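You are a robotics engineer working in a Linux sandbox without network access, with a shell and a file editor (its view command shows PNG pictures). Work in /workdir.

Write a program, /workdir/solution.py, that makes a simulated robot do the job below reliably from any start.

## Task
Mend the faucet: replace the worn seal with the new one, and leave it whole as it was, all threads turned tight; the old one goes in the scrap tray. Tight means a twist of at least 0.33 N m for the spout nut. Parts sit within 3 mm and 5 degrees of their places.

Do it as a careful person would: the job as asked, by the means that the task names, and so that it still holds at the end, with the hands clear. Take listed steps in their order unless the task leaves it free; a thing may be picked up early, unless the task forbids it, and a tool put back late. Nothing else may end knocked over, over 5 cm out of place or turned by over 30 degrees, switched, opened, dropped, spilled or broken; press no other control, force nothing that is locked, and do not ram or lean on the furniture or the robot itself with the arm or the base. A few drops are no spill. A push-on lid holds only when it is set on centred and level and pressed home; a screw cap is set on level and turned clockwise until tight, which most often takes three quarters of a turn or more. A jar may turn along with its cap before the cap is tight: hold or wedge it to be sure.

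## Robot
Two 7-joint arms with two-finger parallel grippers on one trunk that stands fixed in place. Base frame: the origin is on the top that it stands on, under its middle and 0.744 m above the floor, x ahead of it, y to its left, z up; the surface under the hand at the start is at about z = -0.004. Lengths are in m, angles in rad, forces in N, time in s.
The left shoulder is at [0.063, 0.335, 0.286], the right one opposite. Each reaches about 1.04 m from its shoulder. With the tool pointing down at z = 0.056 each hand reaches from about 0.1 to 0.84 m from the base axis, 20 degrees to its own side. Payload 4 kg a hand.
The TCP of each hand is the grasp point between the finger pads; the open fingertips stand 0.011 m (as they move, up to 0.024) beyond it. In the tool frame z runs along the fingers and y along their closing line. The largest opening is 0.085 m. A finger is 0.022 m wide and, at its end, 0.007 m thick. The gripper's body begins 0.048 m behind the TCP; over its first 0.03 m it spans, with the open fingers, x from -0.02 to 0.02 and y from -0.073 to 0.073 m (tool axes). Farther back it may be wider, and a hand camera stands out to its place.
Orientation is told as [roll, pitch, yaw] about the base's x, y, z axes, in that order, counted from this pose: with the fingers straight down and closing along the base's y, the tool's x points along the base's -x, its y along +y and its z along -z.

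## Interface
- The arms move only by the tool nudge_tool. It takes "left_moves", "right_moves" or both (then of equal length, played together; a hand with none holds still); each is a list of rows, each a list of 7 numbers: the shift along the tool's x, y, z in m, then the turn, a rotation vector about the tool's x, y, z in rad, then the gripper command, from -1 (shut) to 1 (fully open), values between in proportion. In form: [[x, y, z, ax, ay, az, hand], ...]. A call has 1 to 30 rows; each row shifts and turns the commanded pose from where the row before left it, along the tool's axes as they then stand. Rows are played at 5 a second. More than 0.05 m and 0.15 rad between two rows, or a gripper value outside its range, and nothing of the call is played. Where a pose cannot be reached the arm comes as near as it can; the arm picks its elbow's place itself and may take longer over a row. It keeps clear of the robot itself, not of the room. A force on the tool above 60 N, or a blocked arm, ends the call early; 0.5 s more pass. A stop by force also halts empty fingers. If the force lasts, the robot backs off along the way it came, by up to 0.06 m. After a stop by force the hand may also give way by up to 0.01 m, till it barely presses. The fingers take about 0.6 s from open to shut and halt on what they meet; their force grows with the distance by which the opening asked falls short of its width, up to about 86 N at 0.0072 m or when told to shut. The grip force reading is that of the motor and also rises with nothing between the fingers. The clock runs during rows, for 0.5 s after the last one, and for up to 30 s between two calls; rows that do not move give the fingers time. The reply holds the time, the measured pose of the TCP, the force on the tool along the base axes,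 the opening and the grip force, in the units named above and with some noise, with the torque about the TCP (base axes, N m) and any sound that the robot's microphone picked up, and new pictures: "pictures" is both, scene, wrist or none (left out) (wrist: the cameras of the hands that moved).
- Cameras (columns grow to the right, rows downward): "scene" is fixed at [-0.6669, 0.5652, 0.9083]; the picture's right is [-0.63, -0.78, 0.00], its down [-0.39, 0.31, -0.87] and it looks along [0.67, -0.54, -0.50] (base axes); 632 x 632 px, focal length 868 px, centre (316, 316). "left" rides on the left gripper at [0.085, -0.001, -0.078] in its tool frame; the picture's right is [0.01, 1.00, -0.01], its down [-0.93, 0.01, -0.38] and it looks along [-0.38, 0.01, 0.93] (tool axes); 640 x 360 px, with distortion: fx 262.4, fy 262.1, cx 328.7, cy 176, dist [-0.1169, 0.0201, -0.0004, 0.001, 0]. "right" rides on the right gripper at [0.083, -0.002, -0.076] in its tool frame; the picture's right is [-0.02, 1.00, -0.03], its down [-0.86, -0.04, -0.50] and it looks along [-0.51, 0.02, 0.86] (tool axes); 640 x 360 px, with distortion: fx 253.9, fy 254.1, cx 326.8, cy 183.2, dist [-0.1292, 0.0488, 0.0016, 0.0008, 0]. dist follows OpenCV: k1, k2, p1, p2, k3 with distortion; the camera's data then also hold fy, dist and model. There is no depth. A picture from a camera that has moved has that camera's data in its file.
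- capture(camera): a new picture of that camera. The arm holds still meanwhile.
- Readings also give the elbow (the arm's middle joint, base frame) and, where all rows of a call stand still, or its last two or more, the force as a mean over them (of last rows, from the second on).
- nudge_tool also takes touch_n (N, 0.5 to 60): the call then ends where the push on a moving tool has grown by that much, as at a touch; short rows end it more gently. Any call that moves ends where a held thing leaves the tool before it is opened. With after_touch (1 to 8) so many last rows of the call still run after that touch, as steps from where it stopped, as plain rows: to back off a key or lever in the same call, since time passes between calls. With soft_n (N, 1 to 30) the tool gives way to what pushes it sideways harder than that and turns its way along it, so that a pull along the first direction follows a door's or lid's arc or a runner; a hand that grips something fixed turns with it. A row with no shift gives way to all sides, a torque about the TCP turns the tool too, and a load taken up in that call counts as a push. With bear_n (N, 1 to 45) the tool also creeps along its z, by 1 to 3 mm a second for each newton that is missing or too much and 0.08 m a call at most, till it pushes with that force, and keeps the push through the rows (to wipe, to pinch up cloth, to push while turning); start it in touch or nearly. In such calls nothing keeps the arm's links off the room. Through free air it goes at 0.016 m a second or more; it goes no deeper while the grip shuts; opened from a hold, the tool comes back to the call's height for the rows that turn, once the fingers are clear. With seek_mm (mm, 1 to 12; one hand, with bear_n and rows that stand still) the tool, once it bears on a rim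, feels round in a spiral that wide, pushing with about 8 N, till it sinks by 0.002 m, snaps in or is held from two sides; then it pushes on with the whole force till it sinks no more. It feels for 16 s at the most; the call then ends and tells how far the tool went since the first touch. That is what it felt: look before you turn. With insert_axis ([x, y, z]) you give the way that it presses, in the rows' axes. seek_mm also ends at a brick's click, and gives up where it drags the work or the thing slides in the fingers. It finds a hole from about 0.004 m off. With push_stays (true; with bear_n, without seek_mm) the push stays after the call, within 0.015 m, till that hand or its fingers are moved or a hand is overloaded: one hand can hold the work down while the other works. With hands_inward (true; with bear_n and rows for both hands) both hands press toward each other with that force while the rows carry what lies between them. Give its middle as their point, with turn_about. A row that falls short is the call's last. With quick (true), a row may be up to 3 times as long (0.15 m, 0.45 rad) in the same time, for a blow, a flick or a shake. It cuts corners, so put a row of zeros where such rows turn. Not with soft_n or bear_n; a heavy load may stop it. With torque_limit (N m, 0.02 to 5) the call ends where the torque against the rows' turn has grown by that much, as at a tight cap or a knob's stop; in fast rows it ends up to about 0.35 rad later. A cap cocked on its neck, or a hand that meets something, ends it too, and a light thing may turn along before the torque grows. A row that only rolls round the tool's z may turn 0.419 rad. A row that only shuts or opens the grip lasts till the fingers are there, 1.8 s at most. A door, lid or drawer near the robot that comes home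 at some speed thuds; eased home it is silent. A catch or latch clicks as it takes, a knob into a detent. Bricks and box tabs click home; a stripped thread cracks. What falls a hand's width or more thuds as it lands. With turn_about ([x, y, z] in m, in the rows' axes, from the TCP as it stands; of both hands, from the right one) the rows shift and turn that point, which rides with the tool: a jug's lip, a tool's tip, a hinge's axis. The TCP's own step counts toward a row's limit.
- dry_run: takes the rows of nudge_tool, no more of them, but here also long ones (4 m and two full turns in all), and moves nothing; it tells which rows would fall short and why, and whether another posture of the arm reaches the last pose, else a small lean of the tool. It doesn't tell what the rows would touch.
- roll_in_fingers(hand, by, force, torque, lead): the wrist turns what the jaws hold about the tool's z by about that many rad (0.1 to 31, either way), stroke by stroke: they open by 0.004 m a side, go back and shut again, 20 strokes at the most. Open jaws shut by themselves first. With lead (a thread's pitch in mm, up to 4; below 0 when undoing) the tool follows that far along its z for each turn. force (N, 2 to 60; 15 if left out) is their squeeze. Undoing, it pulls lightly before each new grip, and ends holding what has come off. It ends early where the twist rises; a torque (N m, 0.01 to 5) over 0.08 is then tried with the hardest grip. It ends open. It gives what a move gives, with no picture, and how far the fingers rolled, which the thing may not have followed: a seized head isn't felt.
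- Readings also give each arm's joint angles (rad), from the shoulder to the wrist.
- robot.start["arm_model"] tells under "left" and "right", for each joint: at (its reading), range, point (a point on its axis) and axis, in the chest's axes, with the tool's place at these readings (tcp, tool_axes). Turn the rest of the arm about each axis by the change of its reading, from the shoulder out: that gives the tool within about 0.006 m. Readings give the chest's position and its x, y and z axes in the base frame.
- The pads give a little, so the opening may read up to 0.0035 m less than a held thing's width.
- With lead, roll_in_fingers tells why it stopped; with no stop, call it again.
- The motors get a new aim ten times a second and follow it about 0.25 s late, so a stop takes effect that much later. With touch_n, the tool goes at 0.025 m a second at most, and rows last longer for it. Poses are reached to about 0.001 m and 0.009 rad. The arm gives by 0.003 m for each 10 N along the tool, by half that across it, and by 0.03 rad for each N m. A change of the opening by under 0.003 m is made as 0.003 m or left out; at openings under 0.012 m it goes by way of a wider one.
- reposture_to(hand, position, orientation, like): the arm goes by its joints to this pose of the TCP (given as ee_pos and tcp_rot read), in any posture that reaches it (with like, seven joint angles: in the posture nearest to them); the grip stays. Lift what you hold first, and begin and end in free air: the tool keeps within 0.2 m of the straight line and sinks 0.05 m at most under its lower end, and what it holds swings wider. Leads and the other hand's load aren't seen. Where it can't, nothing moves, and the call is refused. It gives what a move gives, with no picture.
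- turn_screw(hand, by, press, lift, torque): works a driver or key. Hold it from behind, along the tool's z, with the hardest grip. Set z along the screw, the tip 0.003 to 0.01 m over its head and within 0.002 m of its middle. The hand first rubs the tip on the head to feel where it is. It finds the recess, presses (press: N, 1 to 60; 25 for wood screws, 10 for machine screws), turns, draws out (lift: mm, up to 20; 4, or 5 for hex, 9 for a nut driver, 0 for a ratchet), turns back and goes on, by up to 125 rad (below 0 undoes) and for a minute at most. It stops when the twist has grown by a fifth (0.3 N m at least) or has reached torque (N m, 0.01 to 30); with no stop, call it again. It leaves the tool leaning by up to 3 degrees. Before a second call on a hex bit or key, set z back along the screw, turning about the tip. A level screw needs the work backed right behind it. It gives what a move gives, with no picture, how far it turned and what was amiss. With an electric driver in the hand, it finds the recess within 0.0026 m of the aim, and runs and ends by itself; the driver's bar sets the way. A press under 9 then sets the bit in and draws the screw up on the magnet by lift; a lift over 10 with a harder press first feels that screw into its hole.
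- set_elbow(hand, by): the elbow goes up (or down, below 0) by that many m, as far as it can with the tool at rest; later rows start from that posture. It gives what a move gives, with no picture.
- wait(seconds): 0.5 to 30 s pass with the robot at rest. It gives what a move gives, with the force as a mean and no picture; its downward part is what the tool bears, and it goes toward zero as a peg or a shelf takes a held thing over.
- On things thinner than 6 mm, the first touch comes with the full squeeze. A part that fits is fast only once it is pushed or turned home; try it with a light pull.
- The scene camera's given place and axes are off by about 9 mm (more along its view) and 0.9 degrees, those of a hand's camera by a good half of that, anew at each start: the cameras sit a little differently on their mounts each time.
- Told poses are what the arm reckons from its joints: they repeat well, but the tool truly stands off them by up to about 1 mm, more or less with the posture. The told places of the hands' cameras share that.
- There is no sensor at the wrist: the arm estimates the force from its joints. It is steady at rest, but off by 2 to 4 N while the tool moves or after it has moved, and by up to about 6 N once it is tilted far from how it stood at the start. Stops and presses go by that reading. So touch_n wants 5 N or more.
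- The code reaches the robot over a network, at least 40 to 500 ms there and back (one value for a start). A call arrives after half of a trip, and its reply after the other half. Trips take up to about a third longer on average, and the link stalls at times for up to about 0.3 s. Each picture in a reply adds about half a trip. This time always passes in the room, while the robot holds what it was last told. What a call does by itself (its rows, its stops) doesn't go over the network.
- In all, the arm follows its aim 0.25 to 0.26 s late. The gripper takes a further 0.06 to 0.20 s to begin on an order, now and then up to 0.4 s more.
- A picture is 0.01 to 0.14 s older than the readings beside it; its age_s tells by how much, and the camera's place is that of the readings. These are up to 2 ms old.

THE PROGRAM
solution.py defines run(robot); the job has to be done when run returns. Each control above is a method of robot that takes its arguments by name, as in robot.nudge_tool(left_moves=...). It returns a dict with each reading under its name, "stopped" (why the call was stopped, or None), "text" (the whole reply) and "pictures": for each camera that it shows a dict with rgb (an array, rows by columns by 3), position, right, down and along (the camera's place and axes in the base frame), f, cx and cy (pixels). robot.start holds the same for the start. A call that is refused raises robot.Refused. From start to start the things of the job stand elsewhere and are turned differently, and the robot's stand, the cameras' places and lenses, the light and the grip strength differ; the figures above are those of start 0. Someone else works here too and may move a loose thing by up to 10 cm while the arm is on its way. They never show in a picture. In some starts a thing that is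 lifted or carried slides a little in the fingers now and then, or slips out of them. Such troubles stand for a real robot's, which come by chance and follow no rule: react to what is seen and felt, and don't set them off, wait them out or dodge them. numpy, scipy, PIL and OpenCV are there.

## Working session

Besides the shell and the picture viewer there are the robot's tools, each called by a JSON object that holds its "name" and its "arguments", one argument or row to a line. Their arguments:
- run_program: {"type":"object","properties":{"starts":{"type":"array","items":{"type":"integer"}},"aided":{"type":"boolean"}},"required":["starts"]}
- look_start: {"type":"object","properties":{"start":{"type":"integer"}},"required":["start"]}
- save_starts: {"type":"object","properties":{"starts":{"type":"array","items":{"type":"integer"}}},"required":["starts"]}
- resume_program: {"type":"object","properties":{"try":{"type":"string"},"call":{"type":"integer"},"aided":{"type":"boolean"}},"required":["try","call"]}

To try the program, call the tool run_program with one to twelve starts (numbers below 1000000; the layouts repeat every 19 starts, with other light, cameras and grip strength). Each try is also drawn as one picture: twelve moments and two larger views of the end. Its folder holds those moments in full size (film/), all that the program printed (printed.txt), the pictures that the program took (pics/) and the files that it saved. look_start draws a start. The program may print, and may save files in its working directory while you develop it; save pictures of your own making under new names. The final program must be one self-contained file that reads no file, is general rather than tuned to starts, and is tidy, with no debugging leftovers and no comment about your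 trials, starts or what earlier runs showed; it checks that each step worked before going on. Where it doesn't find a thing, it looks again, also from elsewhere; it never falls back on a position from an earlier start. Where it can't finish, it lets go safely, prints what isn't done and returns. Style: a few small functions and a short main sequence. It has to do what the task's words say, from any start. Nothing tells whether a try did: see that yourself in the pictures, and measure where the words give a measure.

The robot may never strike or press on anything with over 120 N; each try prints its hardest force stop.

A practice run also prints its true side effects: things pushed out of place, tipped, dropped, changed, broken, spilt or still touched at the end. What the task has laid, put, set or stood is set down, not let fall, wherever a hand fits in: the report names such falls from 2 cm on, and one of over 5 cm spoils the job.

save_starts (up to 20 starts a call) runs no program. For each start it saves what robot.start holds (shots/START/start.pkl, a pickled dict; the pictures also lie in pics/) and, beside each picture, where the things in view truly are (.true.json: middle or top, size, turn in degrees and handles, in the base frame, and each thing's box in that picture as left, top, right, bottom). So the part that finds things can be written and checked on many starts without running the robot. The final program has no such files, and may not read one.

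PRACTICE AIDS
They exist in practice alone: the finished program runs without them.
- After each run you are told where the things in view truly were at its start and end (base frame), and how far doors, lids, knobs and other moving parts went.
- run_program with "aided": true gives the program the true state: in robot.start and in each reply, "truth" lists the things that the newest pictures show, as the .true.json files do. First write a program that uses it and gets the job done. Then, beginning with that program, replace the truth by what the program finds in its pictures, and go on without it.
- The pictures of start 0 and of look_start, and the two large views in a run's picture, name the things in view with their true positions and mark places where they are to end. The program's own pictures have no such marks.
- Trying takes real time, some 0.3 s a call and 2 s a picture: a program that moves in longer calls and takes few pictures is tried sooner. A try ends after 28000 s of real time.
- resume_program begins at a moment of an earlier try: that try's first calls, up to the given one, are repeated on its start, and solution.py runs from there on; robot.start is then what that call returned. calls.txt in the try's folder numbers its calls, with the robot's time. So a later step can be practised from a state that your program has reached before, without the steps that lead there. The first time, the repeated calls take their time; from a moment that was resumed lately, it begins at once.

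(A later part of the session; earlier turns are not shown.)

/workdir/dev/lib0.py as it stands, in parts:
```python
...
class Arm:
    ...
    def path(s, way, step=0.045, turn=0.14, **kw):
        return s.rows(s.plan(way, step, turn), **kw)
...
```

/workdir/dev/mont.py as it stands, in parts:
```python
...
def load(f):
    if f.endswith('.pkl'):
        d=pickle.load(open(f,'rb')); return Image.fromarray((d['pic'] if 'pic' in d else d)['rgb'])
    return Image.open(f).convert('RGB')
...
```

```bash
cd /workdir
mkdir -p src && cat > src/p0_base.py <<'E'
"""Mend the faucet: strip it, swap the worn seal for the new one and build it up again."""
import cv2
import numpy as np
from scipy import ndimage, optimize
from scipy.spatial.transform import Rotation

UP = np.array([0.0, 0.0, 1.0])
DOWN = np.diag([-1.0, 1.0, -1.0])
DEG = np.pi / 180
UPPER_ARM, FOREARM, WRIST = 0.42, 0.314, 0.31


class Trouble(Exception):
    """A step that could not be done."""


# ---------------------------------------------------------------- geometry

def heading(angle):
    return np.array([np.cos(angle), np.sin(angle), 0.0])


def bearing(v):
    return np.arctan2(v[1], v[0])


def wrap(angle):
    return (angle + np.pi) % (2 * np.pi) - np.pi


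def at_height(p, z):
    return np.array([p[0], p[1], z])


def apart(a, b):
    return np.hypot(a[0] - b[0], a[1] - b[1])


def attitude(yaw, pitch=0.0, roll=0.0):
    """Tool axes. The hand camera faces along yaw; a negative pitch lowers it."""
    return Rotation.from_euler('xyz', [roll, pitch, yaw]).as_matrix() @ DOWN


def angles(R):
    """Yaw, pitch and roll of the tool axes R."""
    return Rotation.from_matrix(R @ DOWN).as_euler('xyz')[::-1]


def fingertip(gap):
    """How far the fingertips stand beyond the TCP at this opening."""
    return 0.011 + 0.05715 * (np.sqrt(1 - (gap / 0.1143 - 0.094) ** 2) - 0.759)


# ---------------------------------------------------------------- arms

class Hand:
    """One arm: its readings, its commanded pose (p, R) and its moves."""

    def __init__(self, robot, name, readings):
        self.robot, self.name, self.readings = robot, name, readings
        self.side = 1 if name == 'left' else -1
        self.shoulder = np.array([0.06, 0.33 * self.side, 0.286])
        self.opening = 0.085
        self.mount = np.zeros(6)
        self.p, self.R = self.measured()

    def read(self, key):
        return np.array(self.readings[f'{self.name}_{key}'])

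    def measured(self):
        return self.read('ee_pos'), attitude(*self.read('tcp_rot')[::-1])

    def play(self, poses, **options):
        """Goes through closely spaced poses; tells whether the robot stopped early."""
        for first in range(0, len(poses), 30):
            rows = []
            for p, R in poses[first:first + 30]:
                turn = Rotation.from_matrix(self.R.T @ R).as_rotvec()
                rows.append([*(self.R.T @ (p - self.p)), *turn, self.opening / 0.0425 - 1])
                self.p, self.R = p, R
            reply = self.robot.nudge_tool(**{self.name + '_moves': np.array(rows).tolist()}, **options)
            self.readings.clear()
            self.readings.update(reply)
            if reply['stopped'] or any('out of reach' in key for key in reply):
                self.p, self.R = self.measured()
                return True
        return False

    def ease(self, p, R):
        """How far the arm is from its limits at a pose, roughly in rad; below 0 it is out of reach."""
        to_wrist = p - WRIST * R[:, 2] - self.shoulder
        span = np.linalg.norm(to_wrist)
        stretch = 8 * min(span - 0.26, 0.725 - span, np.hypot(*to_wrist[:2]) - 0.14)
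        if stretch < 0:
            return stretch
        rise = np.arcsin(to_wrist[2] / span) + np.arccos((UPPER_ARM ** 2 + span ** 2 - FOREARM ** 2) / (2 * UPPER_ARM * span))
        forearm = (to_wrist - UPPER_ARM * (np.cos(rise) * heading(bearing(to_wrist)) + np.sin(rise) * UP)) / FOREARM
        x, y, z = R.T @ forearm
        return min(stretch, 2.0 - np.arccos(z), np.arccos(z) - 0.15, abs(np.arctan2(y, -x)) - 0.2)

    def route(self, start, goal):
        """Poses that swing the wrist round the arm's base and wind the hand the way that its last joint can go."""
        def coordinates(p, R):
            wrist = p - WRIST * R[:, 2] - self.shoulder
            return np.array([np.hypot(*wrist[:2]), bearing(wrist), p[2], *angles(R)])

        def pose(u):
            R = attitude(*u[3:])
            return at_height(self.shoulder + u[0] * heading(u[1]) + WRIST * R[:, 2], u[2]), R

        a, b = coordinates(*start), coordinates(*goal)
        short = wrap(b[3] - a[3])
        routes = []
        for turn in short, short - np.copysign(2 * np.pi, short):
            b[3] = a[3] + turn
            rough = np.array([pose(u)[0] for u in np.linspace(a, b, 9)])
            pace = 8 * np.linalg.norm(np.diff(rough, axis=0), axis=1).max()
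            count = 1 + int(max(pace / 0.042, np.linalg.norm(b[3:] - a[3:]) / 0.13))
            routes.append([pose(u) for u in np.linspace(a, b, count + 1)[1:]])
        return min(routes, key=lambda poses: 0.002 * len(poses) - sum(min(self.ease(*q), 0) for q in poses))
E
cat > dev/s1.py <<'E'


import pickle, time
def run(robot):
    rd = dict(robot.start)
    T = {t['name']: t for t in robot.start['truth']}
    hands = [Hand(robot, n, rd) for n in ('left', 'right')]
    log = []
    def pic(h, tag):
        r = robot.capture(camera=h.name)
        log.append(dict(tag=tag, hand=h.name, pic=r['pictures'][h.name], pose=h.measured(), q=h.read('joint angles'), truth=r.get('truth')))
    for h in hands:
        log.append(dict(tag='start', hand=h.name, pic=robot.start['pictures'][h.name], pose=h.measured(), q=h.read('joint angles'), truth=robot.start['truth']))
    out = open('log.txt', 'w')
    def go(h, p, R):
        way = h.route((h.p, h.R), (np.array(p), R))
        bad = h.play(way + way[-1:])
        print(h.name, rd['t'], np.round(p, 2), 'ease %.2f' % min(h.ease(*q) for q in way), bad, np.round((h.measured()[0] - p) * 1e3, 1), np.round(h.read('joint angles'), 2), file=out)
        if bad: print('short', h.name, np.round(p, 2), rd['stopped'])
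    dome = np.array(T['trim dome']['centre']); dot = dome + UP * 0.037
    sig = np.radians(T['spout']['yaw'])
    hands.sort(key=lambda h: abs(wrap(bearing(h.shoulder - dot) - sig)))
    for h in hands:
        go(h, [0.42, 0.45 * h.side, 0.45], attitude(-h.side * 90 * DEG, 25 * DEG)); pic(h, 'survey')
    for h in hands:
        for x, y, z in (0.55, 0.2, 0.42), (0.28, 0.12, 0.45), (0.28, 0.5, 0.45):
            go(h, [x, y * h.side, z], attitude(-h.side * 90 * DEG)); pic(h, 'survey')
    h = hands[1]
    opts = [(0, (0.05, -0.07, 0.09)), (25, (0, 0.05, 0.14)), (-25, (0.03, 0, 0.1)), (0, (0.03, 0.08, 0.08)), (25, (0, 0, 0.09)), (0, (0.01, 0, 0.06))]
    for k, rel in enumerate(np.linspace(50, 310, 6)):
        for pitch, d in opts[k:] + opts[:k]:
            R = attitude(bearing(dot - h.shoulder) - h.side * rel * DEG, pitch * DEG)
            if h.ease(dot - R @ d, R) > 0.05:
                if k == 0: go(h, at_height(dot - R @ d, 0.33), R)
                go(h, dot - R @ d, R); pic(h, 'calib'); break
    pickle.dump(log, open('views.pkl', 'wb'))
E
cat src/p0_base.py dev/s1.py > solution.py
```

```text
(no output)
```

{"name": "run_program", "arguments": {
  "starts": [1,4,7,10],
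  "aided": true
}}

```text
start 1: the program ran to its end; ended at 55 s after 31 calls; force stops 0; side effects: none; picture: runs/015_start1/film.png
truly, at the start (base frame, m): new seal middle [0.441, 0.056, 0.001], turned -137.0 degrees; spout middle [0.374, 0.148, 0.102], turned 33.0 degrees; slip ring middle [0.316, 0.11, 0.124], turned -132.0 degrees; spout nut middle [0.315, 0.11, 0.136], turned -57.0 degrees; trim dome middle [0.315, 0.11, 0.151], turned -132.0 degrees; faucet lever middle [0.339, 0.088, 0.181], turned -132.0 degrees; worn seal middle [0.315, 0.109, 0.062], turned -132.0 degrees; scrap tray top [0.241, -0.111, 0.0], turned -146.0 degrees; leaflet middle [0.49, -0.11, 0.135], turned -131.0 degrees; scrap tray middle [0.241, -0.111, 0.009], turned -146.0 degrees
truly, at the end (base frame, m): new seal middle [0.441, 0.056, 0.001], turned -137.0 degrees; spout middle [0.374, 0.148, 0.102], turned 33.0 degrees; slip ring middle [0.316, 0.11, 0.124], turned -132.0 degrees; spout nut middle [0.315, 0.11, 0.136], turned -57.0 degrees; trim dome middle [0.315, 0.11, 0.151], turned -132.0 degrees; faucet lever middle [0.339, 0.088, 0.181], turned -132.0 degrees; worn seal middle [0.315, 0.109, 0.062], turned -132.0 degrees; scrap tray top [0.241, -0.111, 0.0], turned -146.0 degrees; leaflet middle [0.49, -0.11, 0.135], turned -131.0 degrees; scrap tray middle [0.241, -0.111, 0.009], turned -146.0 degrees; yellow triangle tile middle [0.489, 0.408, 0.002], turned 103.0 degrees

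start 4: the program ran to its end; ended at 47 s after 30 calls; force stops 0; side effects: none; picture: runs/015_start4/film.png
truly, at the start (base frame, m): spout middle [0.294, -0.101, 0.097], turned 66.0 degrees; slip ring middle [0.266, -0.163, 0.117], turned -99.0 degrees; spout nut middle [0.266, -0.163, 0.128], turned -99.0 degrees; trim dome middle [0.266, -0.163, 0.144], turned -99.0 degrees; faucet lever middle [0.297, -0.168, 0.174], turned -99.0 degrees; worn seal middle [0.266, -0.163, 0.057], turned -99.0 degrees; scrap tray top [0.264, -0.306, -0.004], turned 88.0 degrees; can of iced tea middle [0.452, 0.103, 0.047], turned -59.0 degrees; jar of oregano middle [0.579, 0.088, 0.04], turned 76.0 degrees; leaflet middle [0.521, -0.244, 0.118], turned -105.0 degrees
truly, at the end (base frame, m): spout middle [0.294, -0.101, 0.097], turned 66.0 degrees; slip ring middle [0.266, -0.163, 0.117], turned -99.0 degrees; spout nut middle [0.266, -0.163, 0.128], turned -99.0 degrees; trim dome middle [0.266, -0.163, 0.144], turned -99.0 degrees; faucet lever middle [0.297, -0.168, 0.174], turned -99.0 degrees; worn seal middle [0.266, -0.163, 0.057], turned -99.0 degrees; scrap tray top [0.264, -0.306, -0.004], turned 88.0 degrees; scrap tray middle [0.264, -0.306, 0.004], turned 88.0 degrees; leaflet middle [0.521, -0.244, 0.118], turned -105.0 degrees; can of iced tea middle [0.452, 0.103, 0.047], turned -59.0 degrees; yellow triangle tile middle [0.278, 0.157, -0.002], turned 118.0 degrees; jar of oregano middle [0.579, 0.088, 0.04], turned 76.0 degrees

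start 7: the program ran to its end; ended at 61 s after 31 calls; force stops 0; side effects: none; picture: runs/015_start7/film.png
truly, at the start (base frame, m): new seal middle [0.093, 0.008, 0.003], turned -12.0 degrees; spout middle [0.387, 0.062, 0.109], turned 60.0 degrees; slip ring middle [0.352, 0.0, 0.132], turned -104.0 degrees; spout nut middle [0.351, -0.001, 0.144], turned 15.0 degrees; trim dome middle [0.351, -0.001, 0.16], turned -105.0 degrees; faucet lever middle [0.383, -0.01, 0.191], turned -105.0 degrees; worn seal middle [0.351, -0.001, 0.067], turned -105.0 degrees; scrap tray top [0.184, -0.038, 0.003], turned 85.0 degrees; can of peach halves middle [0.271, -0.226, 0.054], turned -153.0 degrees; leaflet middle [0.552, -0.168, 0.137], turned -114.0 degrees
truly, at the end (base frame, m): new seal middle [0.093, 0.008, 0.003], turned -12.0 degrees; spout middle [0.387, 0.062, 0.109], turned 60.0 degrees; slip ring middle [0.352, 0.0, 0.132], turned -104.0 degrees; spout nut middle [0.351, -0.001, 0.144], turned 15.0 degrees; trim dome middle [0.351, -0.001, 0.16], turned -105.0 degrees; faucet lever middle [0.383, -0.01, 0.191], turned -105.0 degrees; worn seal middle [0.351, -0.001, 0.067], turned -105.0 degrees; scrap tray top [0.184, -0.038, 0.003], turned 85.0 degrees; leaflet middle [0.552, -0.168, 0.137], turned -114.0 degrees; scrap tray middle [0.184, -0.038, 0.011], turned 85.0 degrees; can of peach halves middle [0.271, -0.226, 0.054], turned -153.0 degrees; yellow triangle tile middle [0.376, 0.357, 0.005], turned 104.0 degrees; white diamond tile middle [0.328, 0.526, 0.004], turned -61.0 degrees

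start 10: the program ran to its end; ended at 53 s after 31 calls; force stops 0; side effects: none; picture: runs/015_start10/film.png
truly, at the start (base frame, m): new seal middle [0.227, -0.056, 0.003], turned 86.0 degrees; spout middle [0.594, -0.11, 0.106], turned -25.0 degrees; slip ring middle [0.53, -0.081, 0.126], turned 170.0 degrees; spout nut middle [0.53, -0.081, 0.137], turned 170.0 degrees; trim dome middle [0.53, -0.081, 0.154], turned 170.0 degrees; faucet lever middle [0.525, -0.112, 0.184], turned 170.0 degrees; worn seal middle [0.53, -0.081, 0.065], turned 170.0 degrees; scrap tray top [0.376, 0.137, 0.002], turned -23.0 degrees; leaflet middle [0.47, -0.308, 0.131], turned 169.0 degrees; scrap tray middle [0.376, 0.137, 0.01], turned -23.0 degrees
truly, at the end (base frame, m): new seal middle [0.227, -0.056, 0.003], turned 86.0 degrees; spout middle [0.594, -0.11, 0.106], turned -25.0 degrees; slip ring middle [0.53, -0.081, 0.126], turned 170.0 degrees; spout nut middle [0.53, -0.081, 0.137], turned 170.0 degrees; trim dome middle [0.53, -0.081, 0.154], turned 170.0 degrees; faucet lever middle [0.525, -0.112, 0.184], turned 170.0 degrees; worn seal middle [0.53, -0.081, 0.065], turned 170.0 degrees; scrap tray top [0.376, 0.137, 0.002], turned -23.0 degrees; leaflet middle [0.47, -0.308, 0.131], turned 169.0 degrees; scrap tray middle [0.376, 0.137, 0.01], turned -23.0 degrees; yellow triangle tile middle [0.839, -0.041, 0.004], turned -4.0 degrees
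```

```bash
cd /workdir; ls runs | tail -4
```

```text
015_start1
015_start10
015_start4
015_start7
```

```bash
cd /workdir; cat runs/015_start7/log.txt; cat > dev/vw.py <<'E'
# vw.py OUT views.pkl ncols scale [indices or tag prefixes]
import sys, pickle, cv2, numpy as np
out, f, nc, sc = sys.argv[1], sys.argv[2], int(sys.argv[3]), float(sys.argv[4])
V = pickle.load(open(f, 'rb'))
sel = sys.argv[5:]
ims = []
for i, v in enumerate(V):
    if sel and not any(s == str(i) or (not s.isdigit() and s in v['tag']) for s in sel): continue
    im = cv2.resize(v['pic']['rgb'][..., ::-1], None, fx=sc, fy=sc, interpolation=cv2.INTER_AREA if sc < 1 else cv2.INTER_CUBIC)
    cv2.putText(im, f"{i} {v['hand'][0]} {v['tag']}", (3, 12), 0, 0.4, (0, 255, 255))
    ims.append(im)
while len(ims) % nc: ims.append(ims[0] * 0)
cv2.imwrite(out, np.vstack([np.hstack(ims[i:i + nc]) for i in range(0, len(ims), nc)]))
E
python dev/vw.py v/a.png runs/015_start7/views.pkl 4 0.62
```

```text
left 9.1 [0.42 0.45 0.45] ease 0.20 False [-0.1  0.   1. ] [ 0.35  0.11  0.37  1.38  0.4   1.64 -1.52]
right 18.7 [ 0.42 -0.45  0.45] ease 0.18 False [-0.9  0.1  0.6] [ 0.38  0.11  0.42  1.38  0.39  1.64 -1.51]
left 21.7 [0.55 0.2  0.42] ease 0.19 False [ 0.  -0.2 -0.4] [ 0.41  0.5   0.33  0.84 -0.16  1.82 -1.73]
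left 24.9 [0.28 0.12 0.45] ease 0.22 False [-0.2 -0.1  0.3] [ 0.9  -0.02  0.14  1.42  0.    1.74 -2.34]
left 28.6 [0.28 0.5  0.45] ease 0.25 False [-0.4 -0.1  0.6] [ 0.38 -0.16  0.85  1.49  0.12  1.75 -1.08]
right 31.6 [ 0.55 -0.2   0.42] ease 0.19 False [0.3 1.5 0.5] [ 0.43  0.51  0.36  0.83 -0.18  1.83 -1.72]
right 34.6 [ 0.28 -0.12  0.45] ease 0.22 False [-0.3  0.   0.4] [ 0.93 -0.02  0.17  1.42  0.    1.74 -2.34]
right 38.4 [ 0.28 -0.5   0.45] ease 0.25 False [ 0.  -0.3 -0.5] [ 0.44 -0.18  0.89  1.5   0.14  1.75 -1.1 ]
right 43.6 [0.27 0.04 0.33] ease 0.28 False [-0.4  0.7 -0.7] [ 1.28  0.28  0.32  1.47 -0.09  1.41 -2.38]
right 45.0 [0.27 0.04 0.29] ease 0.48 False [ 0.   0.7 -0.1] [ 1.27  0.3   0.32  1.57 -0.1   1.28 -2.37]
right 48.0 [0.32 0.07 0.32] ease 0.51 False [0.1 1.3 0.4] [ 1.4   0.45  0.22  1.32  0.34  1.45 -1.76]
right 51.4 [0.36 0.   0.3 ] ease 0.12 False [-0.   0.   0.1] [ 0.68  0.67 -0.12  1.01 -0.1   1.86 -0.4 ]
right 54.6 [ 0.27 -0.01  0.28] ease 0.21 False [ 0.2  0.3 -0.5] [ 0.72  0.23 -0.35  1.71  0.09  1.21  0.21]
right 57.6 [ 0.37 -0.03  0.28] ease 0.71 False [ 0.4  0.1 -0.4] [ 0.07  0.41 -0.55  1.6  -0.25  1.22  1.71]
right 60.7 [ 0.36 -0.    0.26] ease 0.66 False [ 0.2  0.7 -0.3] [ 0.41  0.44 -0.63  1.55  0.27  1.24  2.04]
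```

View /workdir/v/a.png

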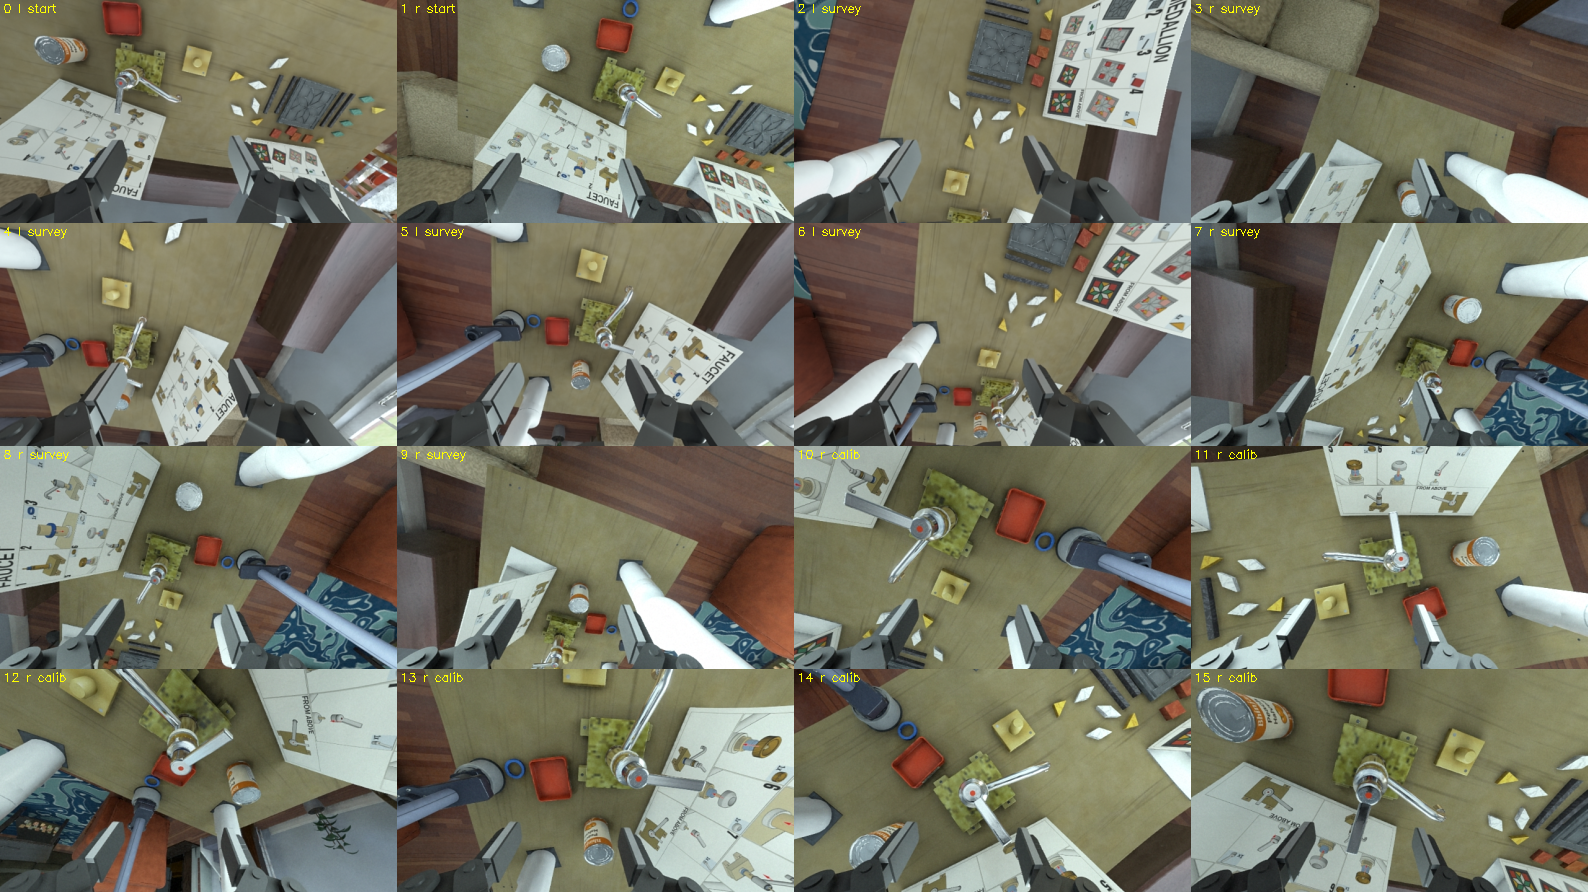

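```bash
cd /workdir; python - <<'E'
s=open('dev/s1.py').read()
s=s.replace("go(h, [0.42, 0.45 * h.side, 0.45], attitude(-h.side * 90 * DEG, 25 * DEG))","go(h, [0.36, 0.48 * h.side, 0.45], attitude(-h.side * 90 * DEG, 10 * DEG))")
s=s.replace("""        for x, y, z in (0.55, 0.2, 0.42), (0.28, 0.12, 0.45), (0.28, 0.5, 0.45):
            go(h, [x, y * h.side, z], attitude(-h.side * 90 * DEG)); pic(h, 'survey')
""","""        for x, y, z in (0.55, 0.22, 0.42), (0.24, 0.12, 0.45):
            go(h, [x, y * h.side, z], attitude(-h.side * 90 * DEG)); pic(h, 'survey')
        if h is hands[0]: go(h, [0.36, 0.48 * h.side, 0.45], attitude(-h.side * 90 * DEG, 10 * DEG))
""")
open('dev/s1.py','w').write(s)
E
cat src/p0_base.py dev/s1.py > solution.py
```

```text
(no output)
```

{"name": "run_program", "arguments": {
  "starts": [57,59,60,62,63,65,66,68,69,71,72,73],
  "aided": true
}}

```text
start 57: the program ran to its end; ended at 53 s after 28 calls; force stops 0; side effects: none; picture: runs/016_start57/film.png
truly, at the start (base frame, m): new seal middle [0.112, -0.19, 0.001], turned 76.0 degrees; spout middle [0.378, 0.083, 0.109], turned 85.0 degrees; slip ring middle [0.371, 0.01, 0.13], turned -80.0 degrees; spout nut middle [0.371, 0.01, 0.142], turned -80.0 degrees; trim dome middle [0.371, 0.01, 0.159], turned -80.0 degrees; faucet lever middle [0.404, 0.015, 0.191], turned -80.0 degrees; worn seal middle [0.371, 0.01, 0.065], turned -80.0 degrees; scrap tray top [0.465, -0.177, -0.001], turned -86.0 degrees; leaflet middle [0.67, -0.024, 0.135], turned -77.0 degrees; yellow triangle tile middle [0.256, 0.309, 0.002], turned 90.0 degrees; scrap tray middle [0.465, -0.177, 0.008], turned -86.0 degrees
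truly, at the end (base frame, m): new seal middle [0.112, -0.19, 0.001], turned 76.0 degrees; spout middle [0.378, 0.083, 0.109], turned 85.0 degrees; slip ring middle [0.371, 0.01, 0.13], turned -80.0 degrees; spout nut middle [0.371, 0.01, 0.142], turned -80.0 degrees; trim dome middle [0.371, 0.01, 0.159], turned -80.0 degrees; faucet lever middle [0.404, 0.015, 0.191], turned -80.0 degrees; worn seal middle [0.371, 0.01, 0.065], turned -80.0 degrees; scrap tray top [0.465, -0.177, -0.001], turned -86.0 degrees; scrap tray middle [0.465, -0.177, 0.008], turned -86.0 degrees; leaflet middle [0.67, -0.024, 0.135], turned -77.0 degrees; yellow triangle tile middle [0.256, 0.309, 0.002], turned 90.0 degrees; white diamond tile middle [0.368, 0.465, 0.002], turned -70.0 degrees

start 59: the program ran to its end; ended at 48 s after 28 calls; force stops 0; side effects: none; picture: runs/016_start59/film.png
truly, at the start (base frame, m): new seal middle [0.514, -0.367, 0.0], turned 151.0 degrees; spout middle [0.325, 0.054, 0.107], turned 70.0 degrees; slip ring middle [0.3, -0.014, 0.127], turned -95.0 degrees; spout nut middle [0.3, -0.014, 0.139], turned -95.0 degrees; trim dome middle [0.3, -0.014, 0.156], turned -95.0 degrees; faucet lever middle [0.333, -0.017, 0.187], turned -95.0 degrees; worn seal middle [0.3, -0.014, 0.064], turned -95.0 degrees; scrap tray top [0.129, -0.191, 0.0], turned -86.0 degrees; leaflet middle [0.52, -0.089, 0.13], turned -93.0 degrees
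truly, at the end (base frame, m): new seal middle [0.514, -0.367, 0.0], turned 151.0 degrees; spout middle [0.325, 0.054, 0.107], turned 70.0 degrees; slip ring middle [0.3, -0.014, 0.127], turned -95.0 degrees; spout nut middle [0.3, -0.014, 0.139], turned -95.0 degrees; trim dome middle [0.3, -0.014, 0.156], turned -95.0 degrees; faucet lever middle [0.333, -0.017, 0.187], turned -95.0 degrees; worn seal middle [0.3, -0.014, 0.064], turned -95.0 degrees; scrap tray top [0.129, -0.191, 0.0], turned -86.0 degrees; leaflet middle [0.52, -0.089, 0.13], turned -93.0 degrees; scrap tray middle [0.129, -0.191, 0.009], turned -86.0 degrees; yellow triangle tile middle [0.22, 0.338, 0.002], turned 108.0 degrees

start 60: the program ran to its end; ended at 54 s after 28 calls; force stops 0; side effects: none; picture: runs/016_start60/film.png
truly, at the start (base frame, m): new seal middle [0.174, -0.251, -0.002], turned 78.0 degrees; spout middle [0.379, 0.225, 0.103], turned 61.0 degrees; slip ring middle [0.344, 0.163, 0.123], turned -104.0 degrees; spout nut middle [0.344, 0.163, 0.134], turned -104.0 degrees; trim dome middle [0.344, 0.163, 0.151], turned -104.0 degrees; faucet lever middle [0.376, 0.155, 0.182], turned -104.0 degrees; worn seal middle [0.344, 0.163, 0.06], turned -104.0 degrees; scrap tray top [0.32, -0.035, -0.003], turned -11.0 degrees; leaflet middle [0.555, 0.008, 0.13], turned -96.0 degrees; scrap tray middle [0.32, -0.035, 0.006], turned -11.0 degrees
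truly, at the end (base frame, m): new seal middle [0.174, -0.251, -0.002], turned 78.0 degrees; spout middle [0.379, 0.225, 0.103], turned 61.0 degrees; slip ring middle [0.344, 0.163, 0.123], turned -104.0 degrees; spout nut middle [0.344, 0.163, 0.134], turned -104.0 degrees; trim dome middle [0.344, 0.163, 0.151], turned -104.0 degrees; faucet lever middle [0.376, 0.155, 0.182], turned -104.0 degrees; worn seal middle [0.344, 0.163, 0.06], turned -104.0 degrees; scrap tray top [0.32, -0.035, -0.003], turned -11.0 degrees; leaflet middle [0.555, 0.008, 0.13], turned -96.0 degrees; scrap tray middle [0.32, -0.035, 0.006], turned -11.0 degrees; tall mug middle [0.634, 0.435, 0.063], turned 11.0 degrees

start 62: the program ran to its end; ended at 50 s after 28 calls; force stops 0; side effects: none; picture: runs/016_start62/film.png
truly, at the start (base frame, m): new seal middle [0.063, -0.13, -0.004], turned -92.0 degrees; spout middle [0.325, 0.176, 0.098], turned 85.0 degrees; slip ring middle [0.319, 0.107, 0.12], turned -80.0 degrees; spout nut middle [0.319, 0.106, 0.132], turned 52.0 degrees; trim dome middle [0.319, 0.106, 0.147], turned -80.0 degrees; faucet lever middle [0.35, 0.112, 0.177], turned -80.0 degrees; worn seal middle [0.319, 0.106, 0.058], turned -80.0 degrees; scrap tray top [0.356, -0.032, -0.005], turned 12.0 degrees; scrap tray middle [0.356, -0.032, 0.004], turned 12.0 degrees; leaflet middle [0.573, 0.051, 0.124], turned -79.0 degrees
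truly, at the end (base frame, m): new seal middle [0.063, -0.13, -0.004], turned -92.0 degrees; spout middle [0.325, 0.176, 0.098], turned 85.0 degrees; slip ring middle [0.319, 0.107, 0.12], turned -80.0 degrees; spout nut middle [0.319, 0.106, 0.132], turned 52.0 degrees; trim dome middle [0.319, 0.106, 0.147], turned -80.0 degrees; faucet lever middle [0.35, 0.112, 0.177], turned -80.0 degrees; worn seal middle [0.319, 0.106, 0.058], turned -80.0 degrees; scrap tray top [0.356, -0.032, -0.005], turned 12.0 degrees; scrap tray middle [0.356, -0.032, 0.004], turned 12.0 degrees; leaflet middle [0.573, 0.051, 0.124], turned -79.0 degrees; box of waffle mix middle [0.469, 0.441, 0.087], turned -123.0 degrees; yellow triangle tile middle [0.171, 0.414, -0.002], turned 140.0 degrees

start 63: the program ran to its end; ended at 49 s after 27 calls; force stops 0; side effects: none; picture: runs/016_start63/film.png
truly, at the start (base frame, m): new seal middle [0.2, -0.573, -0.003], turned -34.0 degrees; spout middle [0.323, -0.047, 0.104], turned 67.0 degrees; slip ring middle [0.294, -0.115, 0.128], turned -98.0 degrees; spout nut middle [0.294, -0.115, 0.14], turned -43.0 degrees; trim dome middle [0.294, -0.115, 0.156], turned -98.0 degrees; faucet lever middle [0.327, -0.12, 0.188], turned -98.0 degrees; worn seal middle [0.294, -0.115, 0.062], turned -98.0 degrees; scrap tray top [0.156, -0.144, -0.004], turned -105.0 degrees; leaflet middle [0.526, -0.219, 0.129], turned -90.0 degrees; cream cleanser middle [0.311, -0.308, 0.1], turned -154.0 degrees; jar of oregano middle [0.26, -0.422, 0.041], turned 47.0 degrees
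truly, at the end (base frame, m): new seal middle [0.2, -0.573, -0.003], turned -34.0 degrees; spout middle [0.323, -0.047, 0.104], turned 67.0 degrees; slip ring middle [0.294, -0.115, 0.128], turned -98.0 degrees; spout nut middle [0.294, -0.115, 0.14], turned -43.0 degrees; trim dome middle [0.294, -0.115, 0.156], turned -98.0 degrees; faucet lever middle [0.327, -0.12, 0.188], turned -98.0 degrees; worn seal middle [0.294, -0.115, 0.062], turned -98.0 degrees; scrap tray top [0.156, -0.144, -0.004], turned -105.0 degrees; cream cleanser middle [0.311, -0.308, 0.1], turned -154.0 degrees; scrap tray middle [0.156, -0.144, 0.005], turned -105.0 degrees; leaflet middle [0.526, -0.219, 0.129], turned -90.0 degrees; jar of oregano middle [0.26, -0.422, 0.041], turned 47.0 degrees

start 65: the program ran to its end; ended at 60 s after 28 calls; force stops 0; side effects: none; picture: runs/016_start65/film.png
truly, at the start (base frame, m): new seal middle [0.284, -0.299, -0.003], turned -140.0 degrees; spout middle [0.343, 0.127, 0.103], turned 89.0 degrees; slip ring middle [0.341, 0.055, 0.125], turned -76.0 degrees; spout nut middle [0.341, 0.054, 0.136], turned 128.0 degrees; trim dome middle [0.341, 0.054, 0.153], turned -76.0 degrees; faucet lever middle [0.373, 0.062, 0.184], turned -76.0 degrees; worn seal middle [0.341, 0.055, 0.061], turned -76.0 degrees; scrap tray top [0.474, -0.117, -0.004], turned -82.0 degrees
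truly, at the end (base frame, m): new seal middle [0.284, -0.299, -0.003], turned -140.0 degrees; spout middle [0.343, 0.127, 0.103], turned 89.0 degrees; slip ring middle [0.341, 0.055, 0.125], turned -76.0 degrees; spout nut middle [0.341, 0.054, 0.136], turned 128.0 degrees; trim dome middle [0.341, 0.054, 0.153], turned -76.0 degrees; faucet lever middle [0.373, 0.062, 0.184], turned -76.0 degrees; worn seal middle [0.341, 0.055, 0.061], turned -76.0 degrees; scrap tray top [0.474, -0.117, -0.004], turned -82.0 degrees; scrap tray middle [0.474, -0.117, 0.005], turned -82.0 degrees; leaflet middle [0.635, -0.023, 0.12], turned -78.0 degrees; yellow triangle tile middle [0.22, 0.394, -0.001], turned 157.0 degrees

start 66: the program ran to its end; ended at 49 s after 28 calls; force stops 0; side effects: none; picture: runs/016_start66/film.png
truly, at the start (base frame, m): new seal middle [0.073, -0.154, 0.003], turned 67.0 degrees; spout middle [0.295, 0.218, 0.106], turned 74.0 degrees; slip ring middle [0.275, 0.15, 0.127], turned -91.0 degrees; spout nut middle [0.275, 0.149, 0.139], turned 76.0 degrees; trim dome middle [0.275, 0.149, 0.155], turned -91.0 degrees; faucet lever middle [0.307, 0.149, 0.185], turned -91.0 degrees; worn seal middle [0.275, 0.149, 0.065], turned -91.0 degrees; scrap tray top [0.297, 0.02, 0.002], turned -2.0 degrees; leaflet middle [0.533, 0.074, 0.134], turned -90.0 degrees; book winter cooking middle [0.491, -0.314, 0.098], turned -4.0 degrees; scrap tray middle [0.297, 0.02, 0.011], turned -2.0 degrees; can of peach halves middle [0.239, 0.465, 0.053], turned 11.0 degrees; laundry detergent middle [0.515, 0.46, 0.141], turned -68.0 degrees
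truly, at the end (base frame, m): new seal middle [0.073, -0.154, 0.003], turned 67.0 degrees; spout middle [0.295, 0.218, 0.106], turned 74.0 degrees; slip ring middle [0.275, 0.15, 0.127], turned -91.0 degrees; spout nut middle [0.275, 0.149, 0.139], turned 76.0 degrees; trim dome middle [0.275, 0.149, 0.155], turned -91.0 degrees; faucet lever middle [0.307, 0.149, 0.185], turned -91.0 degrees; worn seal middle [0.275, 0.149, 0.065], turned -91.0 degrees; scrap tray top [0.297, 0.02, 0.002], turned -2.0 degrees; scrap tray middle [0.297, 0.02, 0.011], turned -2.0 degrees; leaflet middle [0.533, 0.074, 0.134], turned -90.0 degrees; can of peach halves middle [0.239, 0.465, 0.053], turned 11.0 degrees; laundry detergent middle [0.515, 0.46, 0.141], turned -68.0 degrees

start 68: the program ran to its end; ended at 51 s after 28 calls; force stops 0; side effects: none; picture: runs/016_start68/film.png
truly, at the start (base frame, m): new seal middle [0.063, -0.19, -0.004], turned -7.0 degrees; spout middle [0.381, 0.225, 0.1], turned 72.0 degrees; slip ring middle [0.359, 0.158, 0.12], turned -93.0 degrees; spout nut middle [0.359, 0.158, 0.131], turned -93.0 degrees; trim dome middle [0.359, 0.158, 0.148], turned -93.0 degrees; faucet lever middle [0.391, 0.157, 0.178], turned -93.0 degrees; worn seal middle [0.359, 0.158, 0.058], turned -93.0 degrees; scrap tray top [0.429, -0.049, -0.004], turned -93.0 degrees; leaflet middle [0.584, -0.017, 0.118], turned -93.0 degrees; scrap tray middle [0.429, -0.049, 0.005], turned -93.0 degrees
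truly, at the end (base frame, m): new seal middle [0.063, -0.19, -0.004], turned -7.0 degrees; spout middle [0.381, 0.225, 0.1], turned 72.0 degrees; slip ring middle [0.359, 0.158, 0.12], turned -93.0 degrees; spout nut middle [0.359, 0.158, 0.131], turned -93.0 degrees; trim dome middle [0.359, 0.158, 0.148], turned -93.0 degrees; faucet lever middle [0.391, 0.157, 0.178], turned -93.0 degrees; worn seal middle [0.359, 0.158, 0.058], turned -93.0 degrees; scrap tray top [0.429, -0.049, -0.004], turned -93.0 degrees; leaflet middle [0.584, -0.017, 0.118], turned -93.0 degrees; scrap tray middle [0.429, -0.049, 0.005], turned -93.0 degrees; yellow triangle tile middle [0.273, 0.511, -0.002], turned 101.0 degrees

start 69: the program ran to its end; ended at 55 s after 28 calls; force stops 0; side effects: none; picture: runs/016_start69/film.png
truly, at the start (base frame, m): new seal middle [0.232, -0.209, -0.003], turned -138.0 degrees; spout middle [0.282, 0.29, 0.098], turned 89.0 degrees; slip ring middle [0.28, 0.221, 0.118], turned -76.0 degrees; spout nut middle [0.28, 0.221, 0.128], turned -76.0 degrees; trim dome middle [0.28, 0.221, 0.145], turned -76.0 degrees; faucet lever middle [0.31, 0.228, 0.175], turned -76.0 degrees; worn seal middle [0.28, 0.221, 0.057], turned -76.0 degrees; scrap tray top [0.418, 0.056, -0.004], turned -85.0 degrees; tall mug middle [0.432, -0.27, 0.062], turned 131.0 degrees; scrap tray middle [0.418, 0.056, 0.005], turned -85.0 degrees; leaflet middle [0.613, 0.068, 0.133], turned -74.0 degrees
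truly, at the end (base frame, m): new seal middle [0.232, -0.209, -0.003], turned -138.0 degrees; spout middle [0.282, 0.29, 0.098], turned 89.0 degrees; slip ring middle [0.28, 0.221, 0.118], turned -76.0 degrees; spout nut middle [0.28, 0.221, 0.128], turned -76.0 degrees; trim dome middle [0.28, 0.221, 0.145], turned -76.0 degrees; faucet lever middle [0.31, 0.228, 0.175], turned -76.0 degrees; worn seal middle [0.28, 0.221, 0.057], turned -76.0 degrees; scrap tray top [0.418, 0.056, -0.004], turned -85.0 degrees; scrap tray middle [0.418, 0.056, 0.005], turned -85.0 degrees; leaflet middle [0.613, 0.068, 0.133], turned -74.0 degrees

start 71: the program ran to its end; ended at 49 s after 28 calls; force stops 0; side effects: none; picture: runs/016_start71/film.png
truly, at the start (base frame, m): new seal middle [0.34, -0.105, 0.002], turned 166.0 degrees; spout middle [0.311, 0.21, 0.111], turned 70.0 degrees; slip ring middle [0.285, 0.14, 0.132], turned -95.0 degrees; spout nut middle [0.285, 0.14, 0.144], turned -95.0 degrees; trim dome middle [0.285, 0.14, 0.162], turned -95.0 degrees; faucet lever middle [0.318, 0.137, 0.193], turned -95.0 degrees; worn seal middle [0.285, 0.14, 0.067], turned -95.0 degrees; scrap tray top [0.12, 0.103, 0.001], turned -17.0 degrees; leaflet middle [0.535, -0.113, 0.122], turned -91.0 degrees; cream cleanser middle [0.31, -0.358, 0.105], turned -160.0 degrees; tall mug middle [0.517, 0.387, 0.067], turned 172.0 degrees
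truly, at the end (base frame, m): new seal middle [0.34, -0.105, 0.002], turned 166.0 degrees; spout middle [0.311, 0.21, 0.111], turned 70.0 degrees; slip ring middle [0.285, 0.14, 0.132], turned -95.0 degrees; spout nut middle [0.285, 0.14, 0.144], turned -95.0 degrees; trim dome middle [0.285, 0.14, 0.162], turned -95.0 degrees; faucet lever middle [0.318, 0.137, 0.193], turned -95.0 degrees; worn seal middle [0.285, 0.14, 0.067], turned -95.0 degrees; scrap tray top [0.12, 0.103, 0.001], turned -17.0 degrees; scrap tray middle [0.12, 0.103, 0.009], turned -17.0 degrees; tall mug middle [0.517, 0.387, 0.067], turned 172.0 degrees; leaflet middle [0.535, -0.113, 0.122], turned -91.0 degrees; can of peach halves middle [0.65, 0.212, 0.052], turned -127.0 degrees; yellow triangle tile middle [0.265, 0.504, 0.003], turned 126.0 degrees

start 72: the program ran to its end; ended at 31 s after 27 calls; force stops 0; side effects: none; picture: runs/016_start72/film.png
truly, at the start (base frame, m): new seal middle [0.185, -0.253, 0.002], turned 132.0 degrees; spout middle [0.325, -0.075, 0.11], turned 75.0 degrees; slip ring middle [0.307, -0.147, 0.131], turned -90.0 degrees; spout nut middle [0.307, -0.147, 0.143], turned -90.0 degrees; trim dome middle [0.307, -0.147, 0.161], turned -90.0 degrees; faucet lever middle [0.34, -0.147, 0.192], turned -90.0 degrees; worn seal middle [0.307, -0.147, 0.066], turned -90.0 degrees; scrap tray top [0.375, -0.365, 0.001], turned -82.0 degrees; scrap tray middle [0.375, -0.365, 0.009], turned -82.0 degrees; leaflet middle [0.579, -0.256, 0.12], turned -92.0 degrees; can of peach halves middle [0.353, -0.576, 0.052], turned -53.0 degrees
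truly, at the end (base frame, m): new seal middle [0.185, -0.253, 0.002], turned 132.0 degrees; spout middle [0.325, -0.075, 0.11], turned 75.0 degrees; slip ring middle [0.307, -0.147, 0.131], turned -90.0 degrees; spout nut middle [0.307, -0.147, 0.143], turned -90.0 degrees; trim dome middle [0.307, -0.147, 0.161], turned -90.0 degrees; faucet lever middle [0.34, -0.147, 0.192], turned -90.0 degrees; worn seal middle [0.307, -0.147, 0.066], turned -90.0 degrees; scrap tray top [0.375, -0.365, 0.001], turned -82.0 degrees; scrap tray middle [0.375, -0.365, 0.009], turned -82.0 degrees; leaflet middle [0.579, -0.256, 0.12], turned -92.0 degrees; yellow triangle tile middle [0.273, 0.211, 0.002], turned 109.0 degrees
short right [ 0.36 -0.48  0.45] None
short right [ 0.55 -0.22  0.42] None
short right [ 0.3  -0.07  0.32] None
short right [ 0.32 -0.14  0.3 ] None
short right [ 0.22 -0.14  0.28] None
short right [ 0.32 -0.18  0.28] None
short right [ 0.32 -0.15  0.26] None

start 73: the program ran to its end; ended at 48 s after 28 calls; force stops 0; side effects: none; picture: runs/016_start73/film.png
truly, at the start (base frame, m): new seal middle [0.683, 0.169, 0.005], turned 17.0 degrees; spout middle [0.588, -0.082, 0.112], turned -19.0 degrees; slip ring middle [0.519, -0.059, 0.133], turned 176.0 degrees; spout nut middle [0.519, -0.059, 0.144], turned 176.0 degrees; trim dome middle [0.519, -0.059, 0.161], turned 176.0 degrees; faucet lever middle [0.517, -0.092, 0.193], turned 176.0 degrees; worn seal middle [0.519, -0.059, 0.068], turned 176.0 degrees; scrap tray top [0.301, -0.136, 0.004], turned 173.0 degrees; laundry detergent middle [0.368, 0.079, 0.143], turned -55.0 degrees; leaflet middle [0.403, -0.334, 0.125], turned 173.0 degrees
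truly, at the end (base frame, m): new seal middle [0.683, 0.169, 0.005], turned 17.0 degrees; spout middle [0.588, -0.082, 0.112], turned -19.0 degrees; slip ring middle [0.519, -0.059, 0.133], turned 176.0 degrees; spout nut middle [0.519, -0.059, 0.144], turned 176.0 degrees; trim dome middle [0.519, -0.059, 0.161], turned 176.0 degrees; faucet lever middle [0.517, -0.092, 0.193], turned 176.0 degrees; worn seal middle [0.519, -0.059, 0.068], turned 176.0 degrees; scrap tray top [0.301, -0.136, 0.004], turned 173.0 degrees; laundry detergent middle [0.368, 0.079, 0.143], turned -55.0 degrees; leaflet middle [0.403, -0.334, 0.125], turned 173.0 degrees; scrap tray middle [0.301, -0.136, 0.013], turned 173.0 degrees; can of iced tea middle [0.769, -0.321, 0.055], turned -135.0 degrees
```

```bash
cd /workdir; cat runs/016*/printed.txt
```

```text
short right [ 0.36 -0.48  0.45] None
short right [ 0.55 -0.22  0.42] None
short right [ 0.3  -0.07  0.32] None
short right [ 0.32 -0.14  0.3 ] None
short right [ 0.22 -0.14  0.28] None
short right [ 0.32 -0.18  0.28] None
short right [ 0.32 -0.15  0.26] None
```

```bash
cd /workdir; cat runs/016_start72/log.txt | grep right; python - <<'E'
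import pickle,glob,numpy as np,sys
sys.path.insert(0,'src')
from p0_base import *
for f in sorted(glob.glob('runs/01[56]*/views.pkl')):
    V=pickle.load(open(f,'rb'))
    o=[]
    for v in V[:2]:
        sh=np.array([0.06,0.33*(1 if v['hand']=='left' else -1),0])
        o+=[np.round(v['pose'][0],2),'rel %.0f'%np.degrees(-bearing(v['pose'][0]-sh)),np.round(v['q'][[2,6]],2)]
    print(f[9:16],*o[3:])
E
```

```text
right 10.8 [ 0.36 -0.48  0.45] ease -0.05 True [-36.   92.5 -22.6] [ 1.87 -0.7   0.94  1.56  0.59  2.05  3.06]
right 20.3 [ 0.55 -0.22  0.42] ease 0.19 True [-221.4 -165.3    6.6] [ 1.9  -0.71  0.94  1.56  0.61  2.05  3.06]
right 22.8 [ 0.24 -0.12  0.45] ease 0.25 False [0.  0.6 2.1] [ 2.74 -0.57  0.97  1.49  0.51  1.95  3.06]
right 24.3 [ 0.24 -0.09  0.33] ease 0.38 False [-0.1  1.2  2.2] [ 2.8  -0.63  1.14  1.83  0.57  1.6   2.93]
right 25.4 [ 0.24 -0.09  0.29] ease 0.39 False [-0.2  0.9  1.7] [ 2.82 -0.66  1.21  1.94  0.61  1.48  2.9 ]
right 26.9 [ 0.3  -0.07  0.32] ease 0.46 True [-51.3 -30.2 -20.6] [ 3.06 -0.77  1.21  1.84  0.7   1.78  3.06]
right 27.8 [ 0.32 -0.14  0.3 ] ease 0.33 True [-76.   44.2   3.1] [ 3.06 -0.79  1.19  1.85  0.71  1.78  3.06]
right 28.6 [ 0.22 -0.14  0.28] ease 0.66 True [24.  35.2 25.5] [ 3.06 -0.8   1.16  1.86  0.72  1.79  3.06]
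right 29.5 [ 0.32 -0.18  0.28] ease 0.67 True [-74.6  78.3  24. ] [ 3.06 -0.82  1.15  1.86  0.73  1.81  3.06]
right 30.4 [ 0.32 -0.15  0.26] ease 0.65 True [-67.5  45.2  45.4] [ 3.06 -0.83  1.14  1.86  0.73  1.81  3.07]
start1/ [ 0.36 -0.1   0.44] rel -37 [-0.02  2.49]
start10 [ 0.41 -0.21  0.38] rel -19 [-1.    2.59]
start4/ [ 0.34 -0.42  0.45] rel 19 [-0.05 -2.81]
start7/ [ 0.35 -0.14  0.47] rel -33 [-0.1   2.55]
start57 [ 0.35 -0.3   0.42] rel -6 [1.06 2.29]
start59 [ 0.34 -0.31  0.42] rel -3 [0.98 2.28]
start60 [ 0.36 -0.12  0.42] rel -35 [-0.01  2.52]
start62 [ 0.36 -0.12  0.4 ] rel -36 [-0.53  2.44]
start63 [ 0.3  -0.35  0.46] rel 4 [-0.79 -2.74]
start65 [ 0.29 -0.25  0.46] rel -21 [0.8  2.38]
start66 [ 0.37 -0.08  0.36] rel -39 [-0.29  2.41]
start68 [ 0.36 -0.12  0.44] rel -35 [-0.07  2.52]
start69 [ 0.36 -0.1   0.35] rel -37 [-0.36  2.42]
start71 [ 0.37 -0.08  0.37] rel -39 [-0.28  2.4 ]
start72 [ 0.32 -0.33  0.41] rel 0 [0.9  2.76]
start73 [ 0.35 -0.14  0.47] rel -33 [-0.03  2.56]
```

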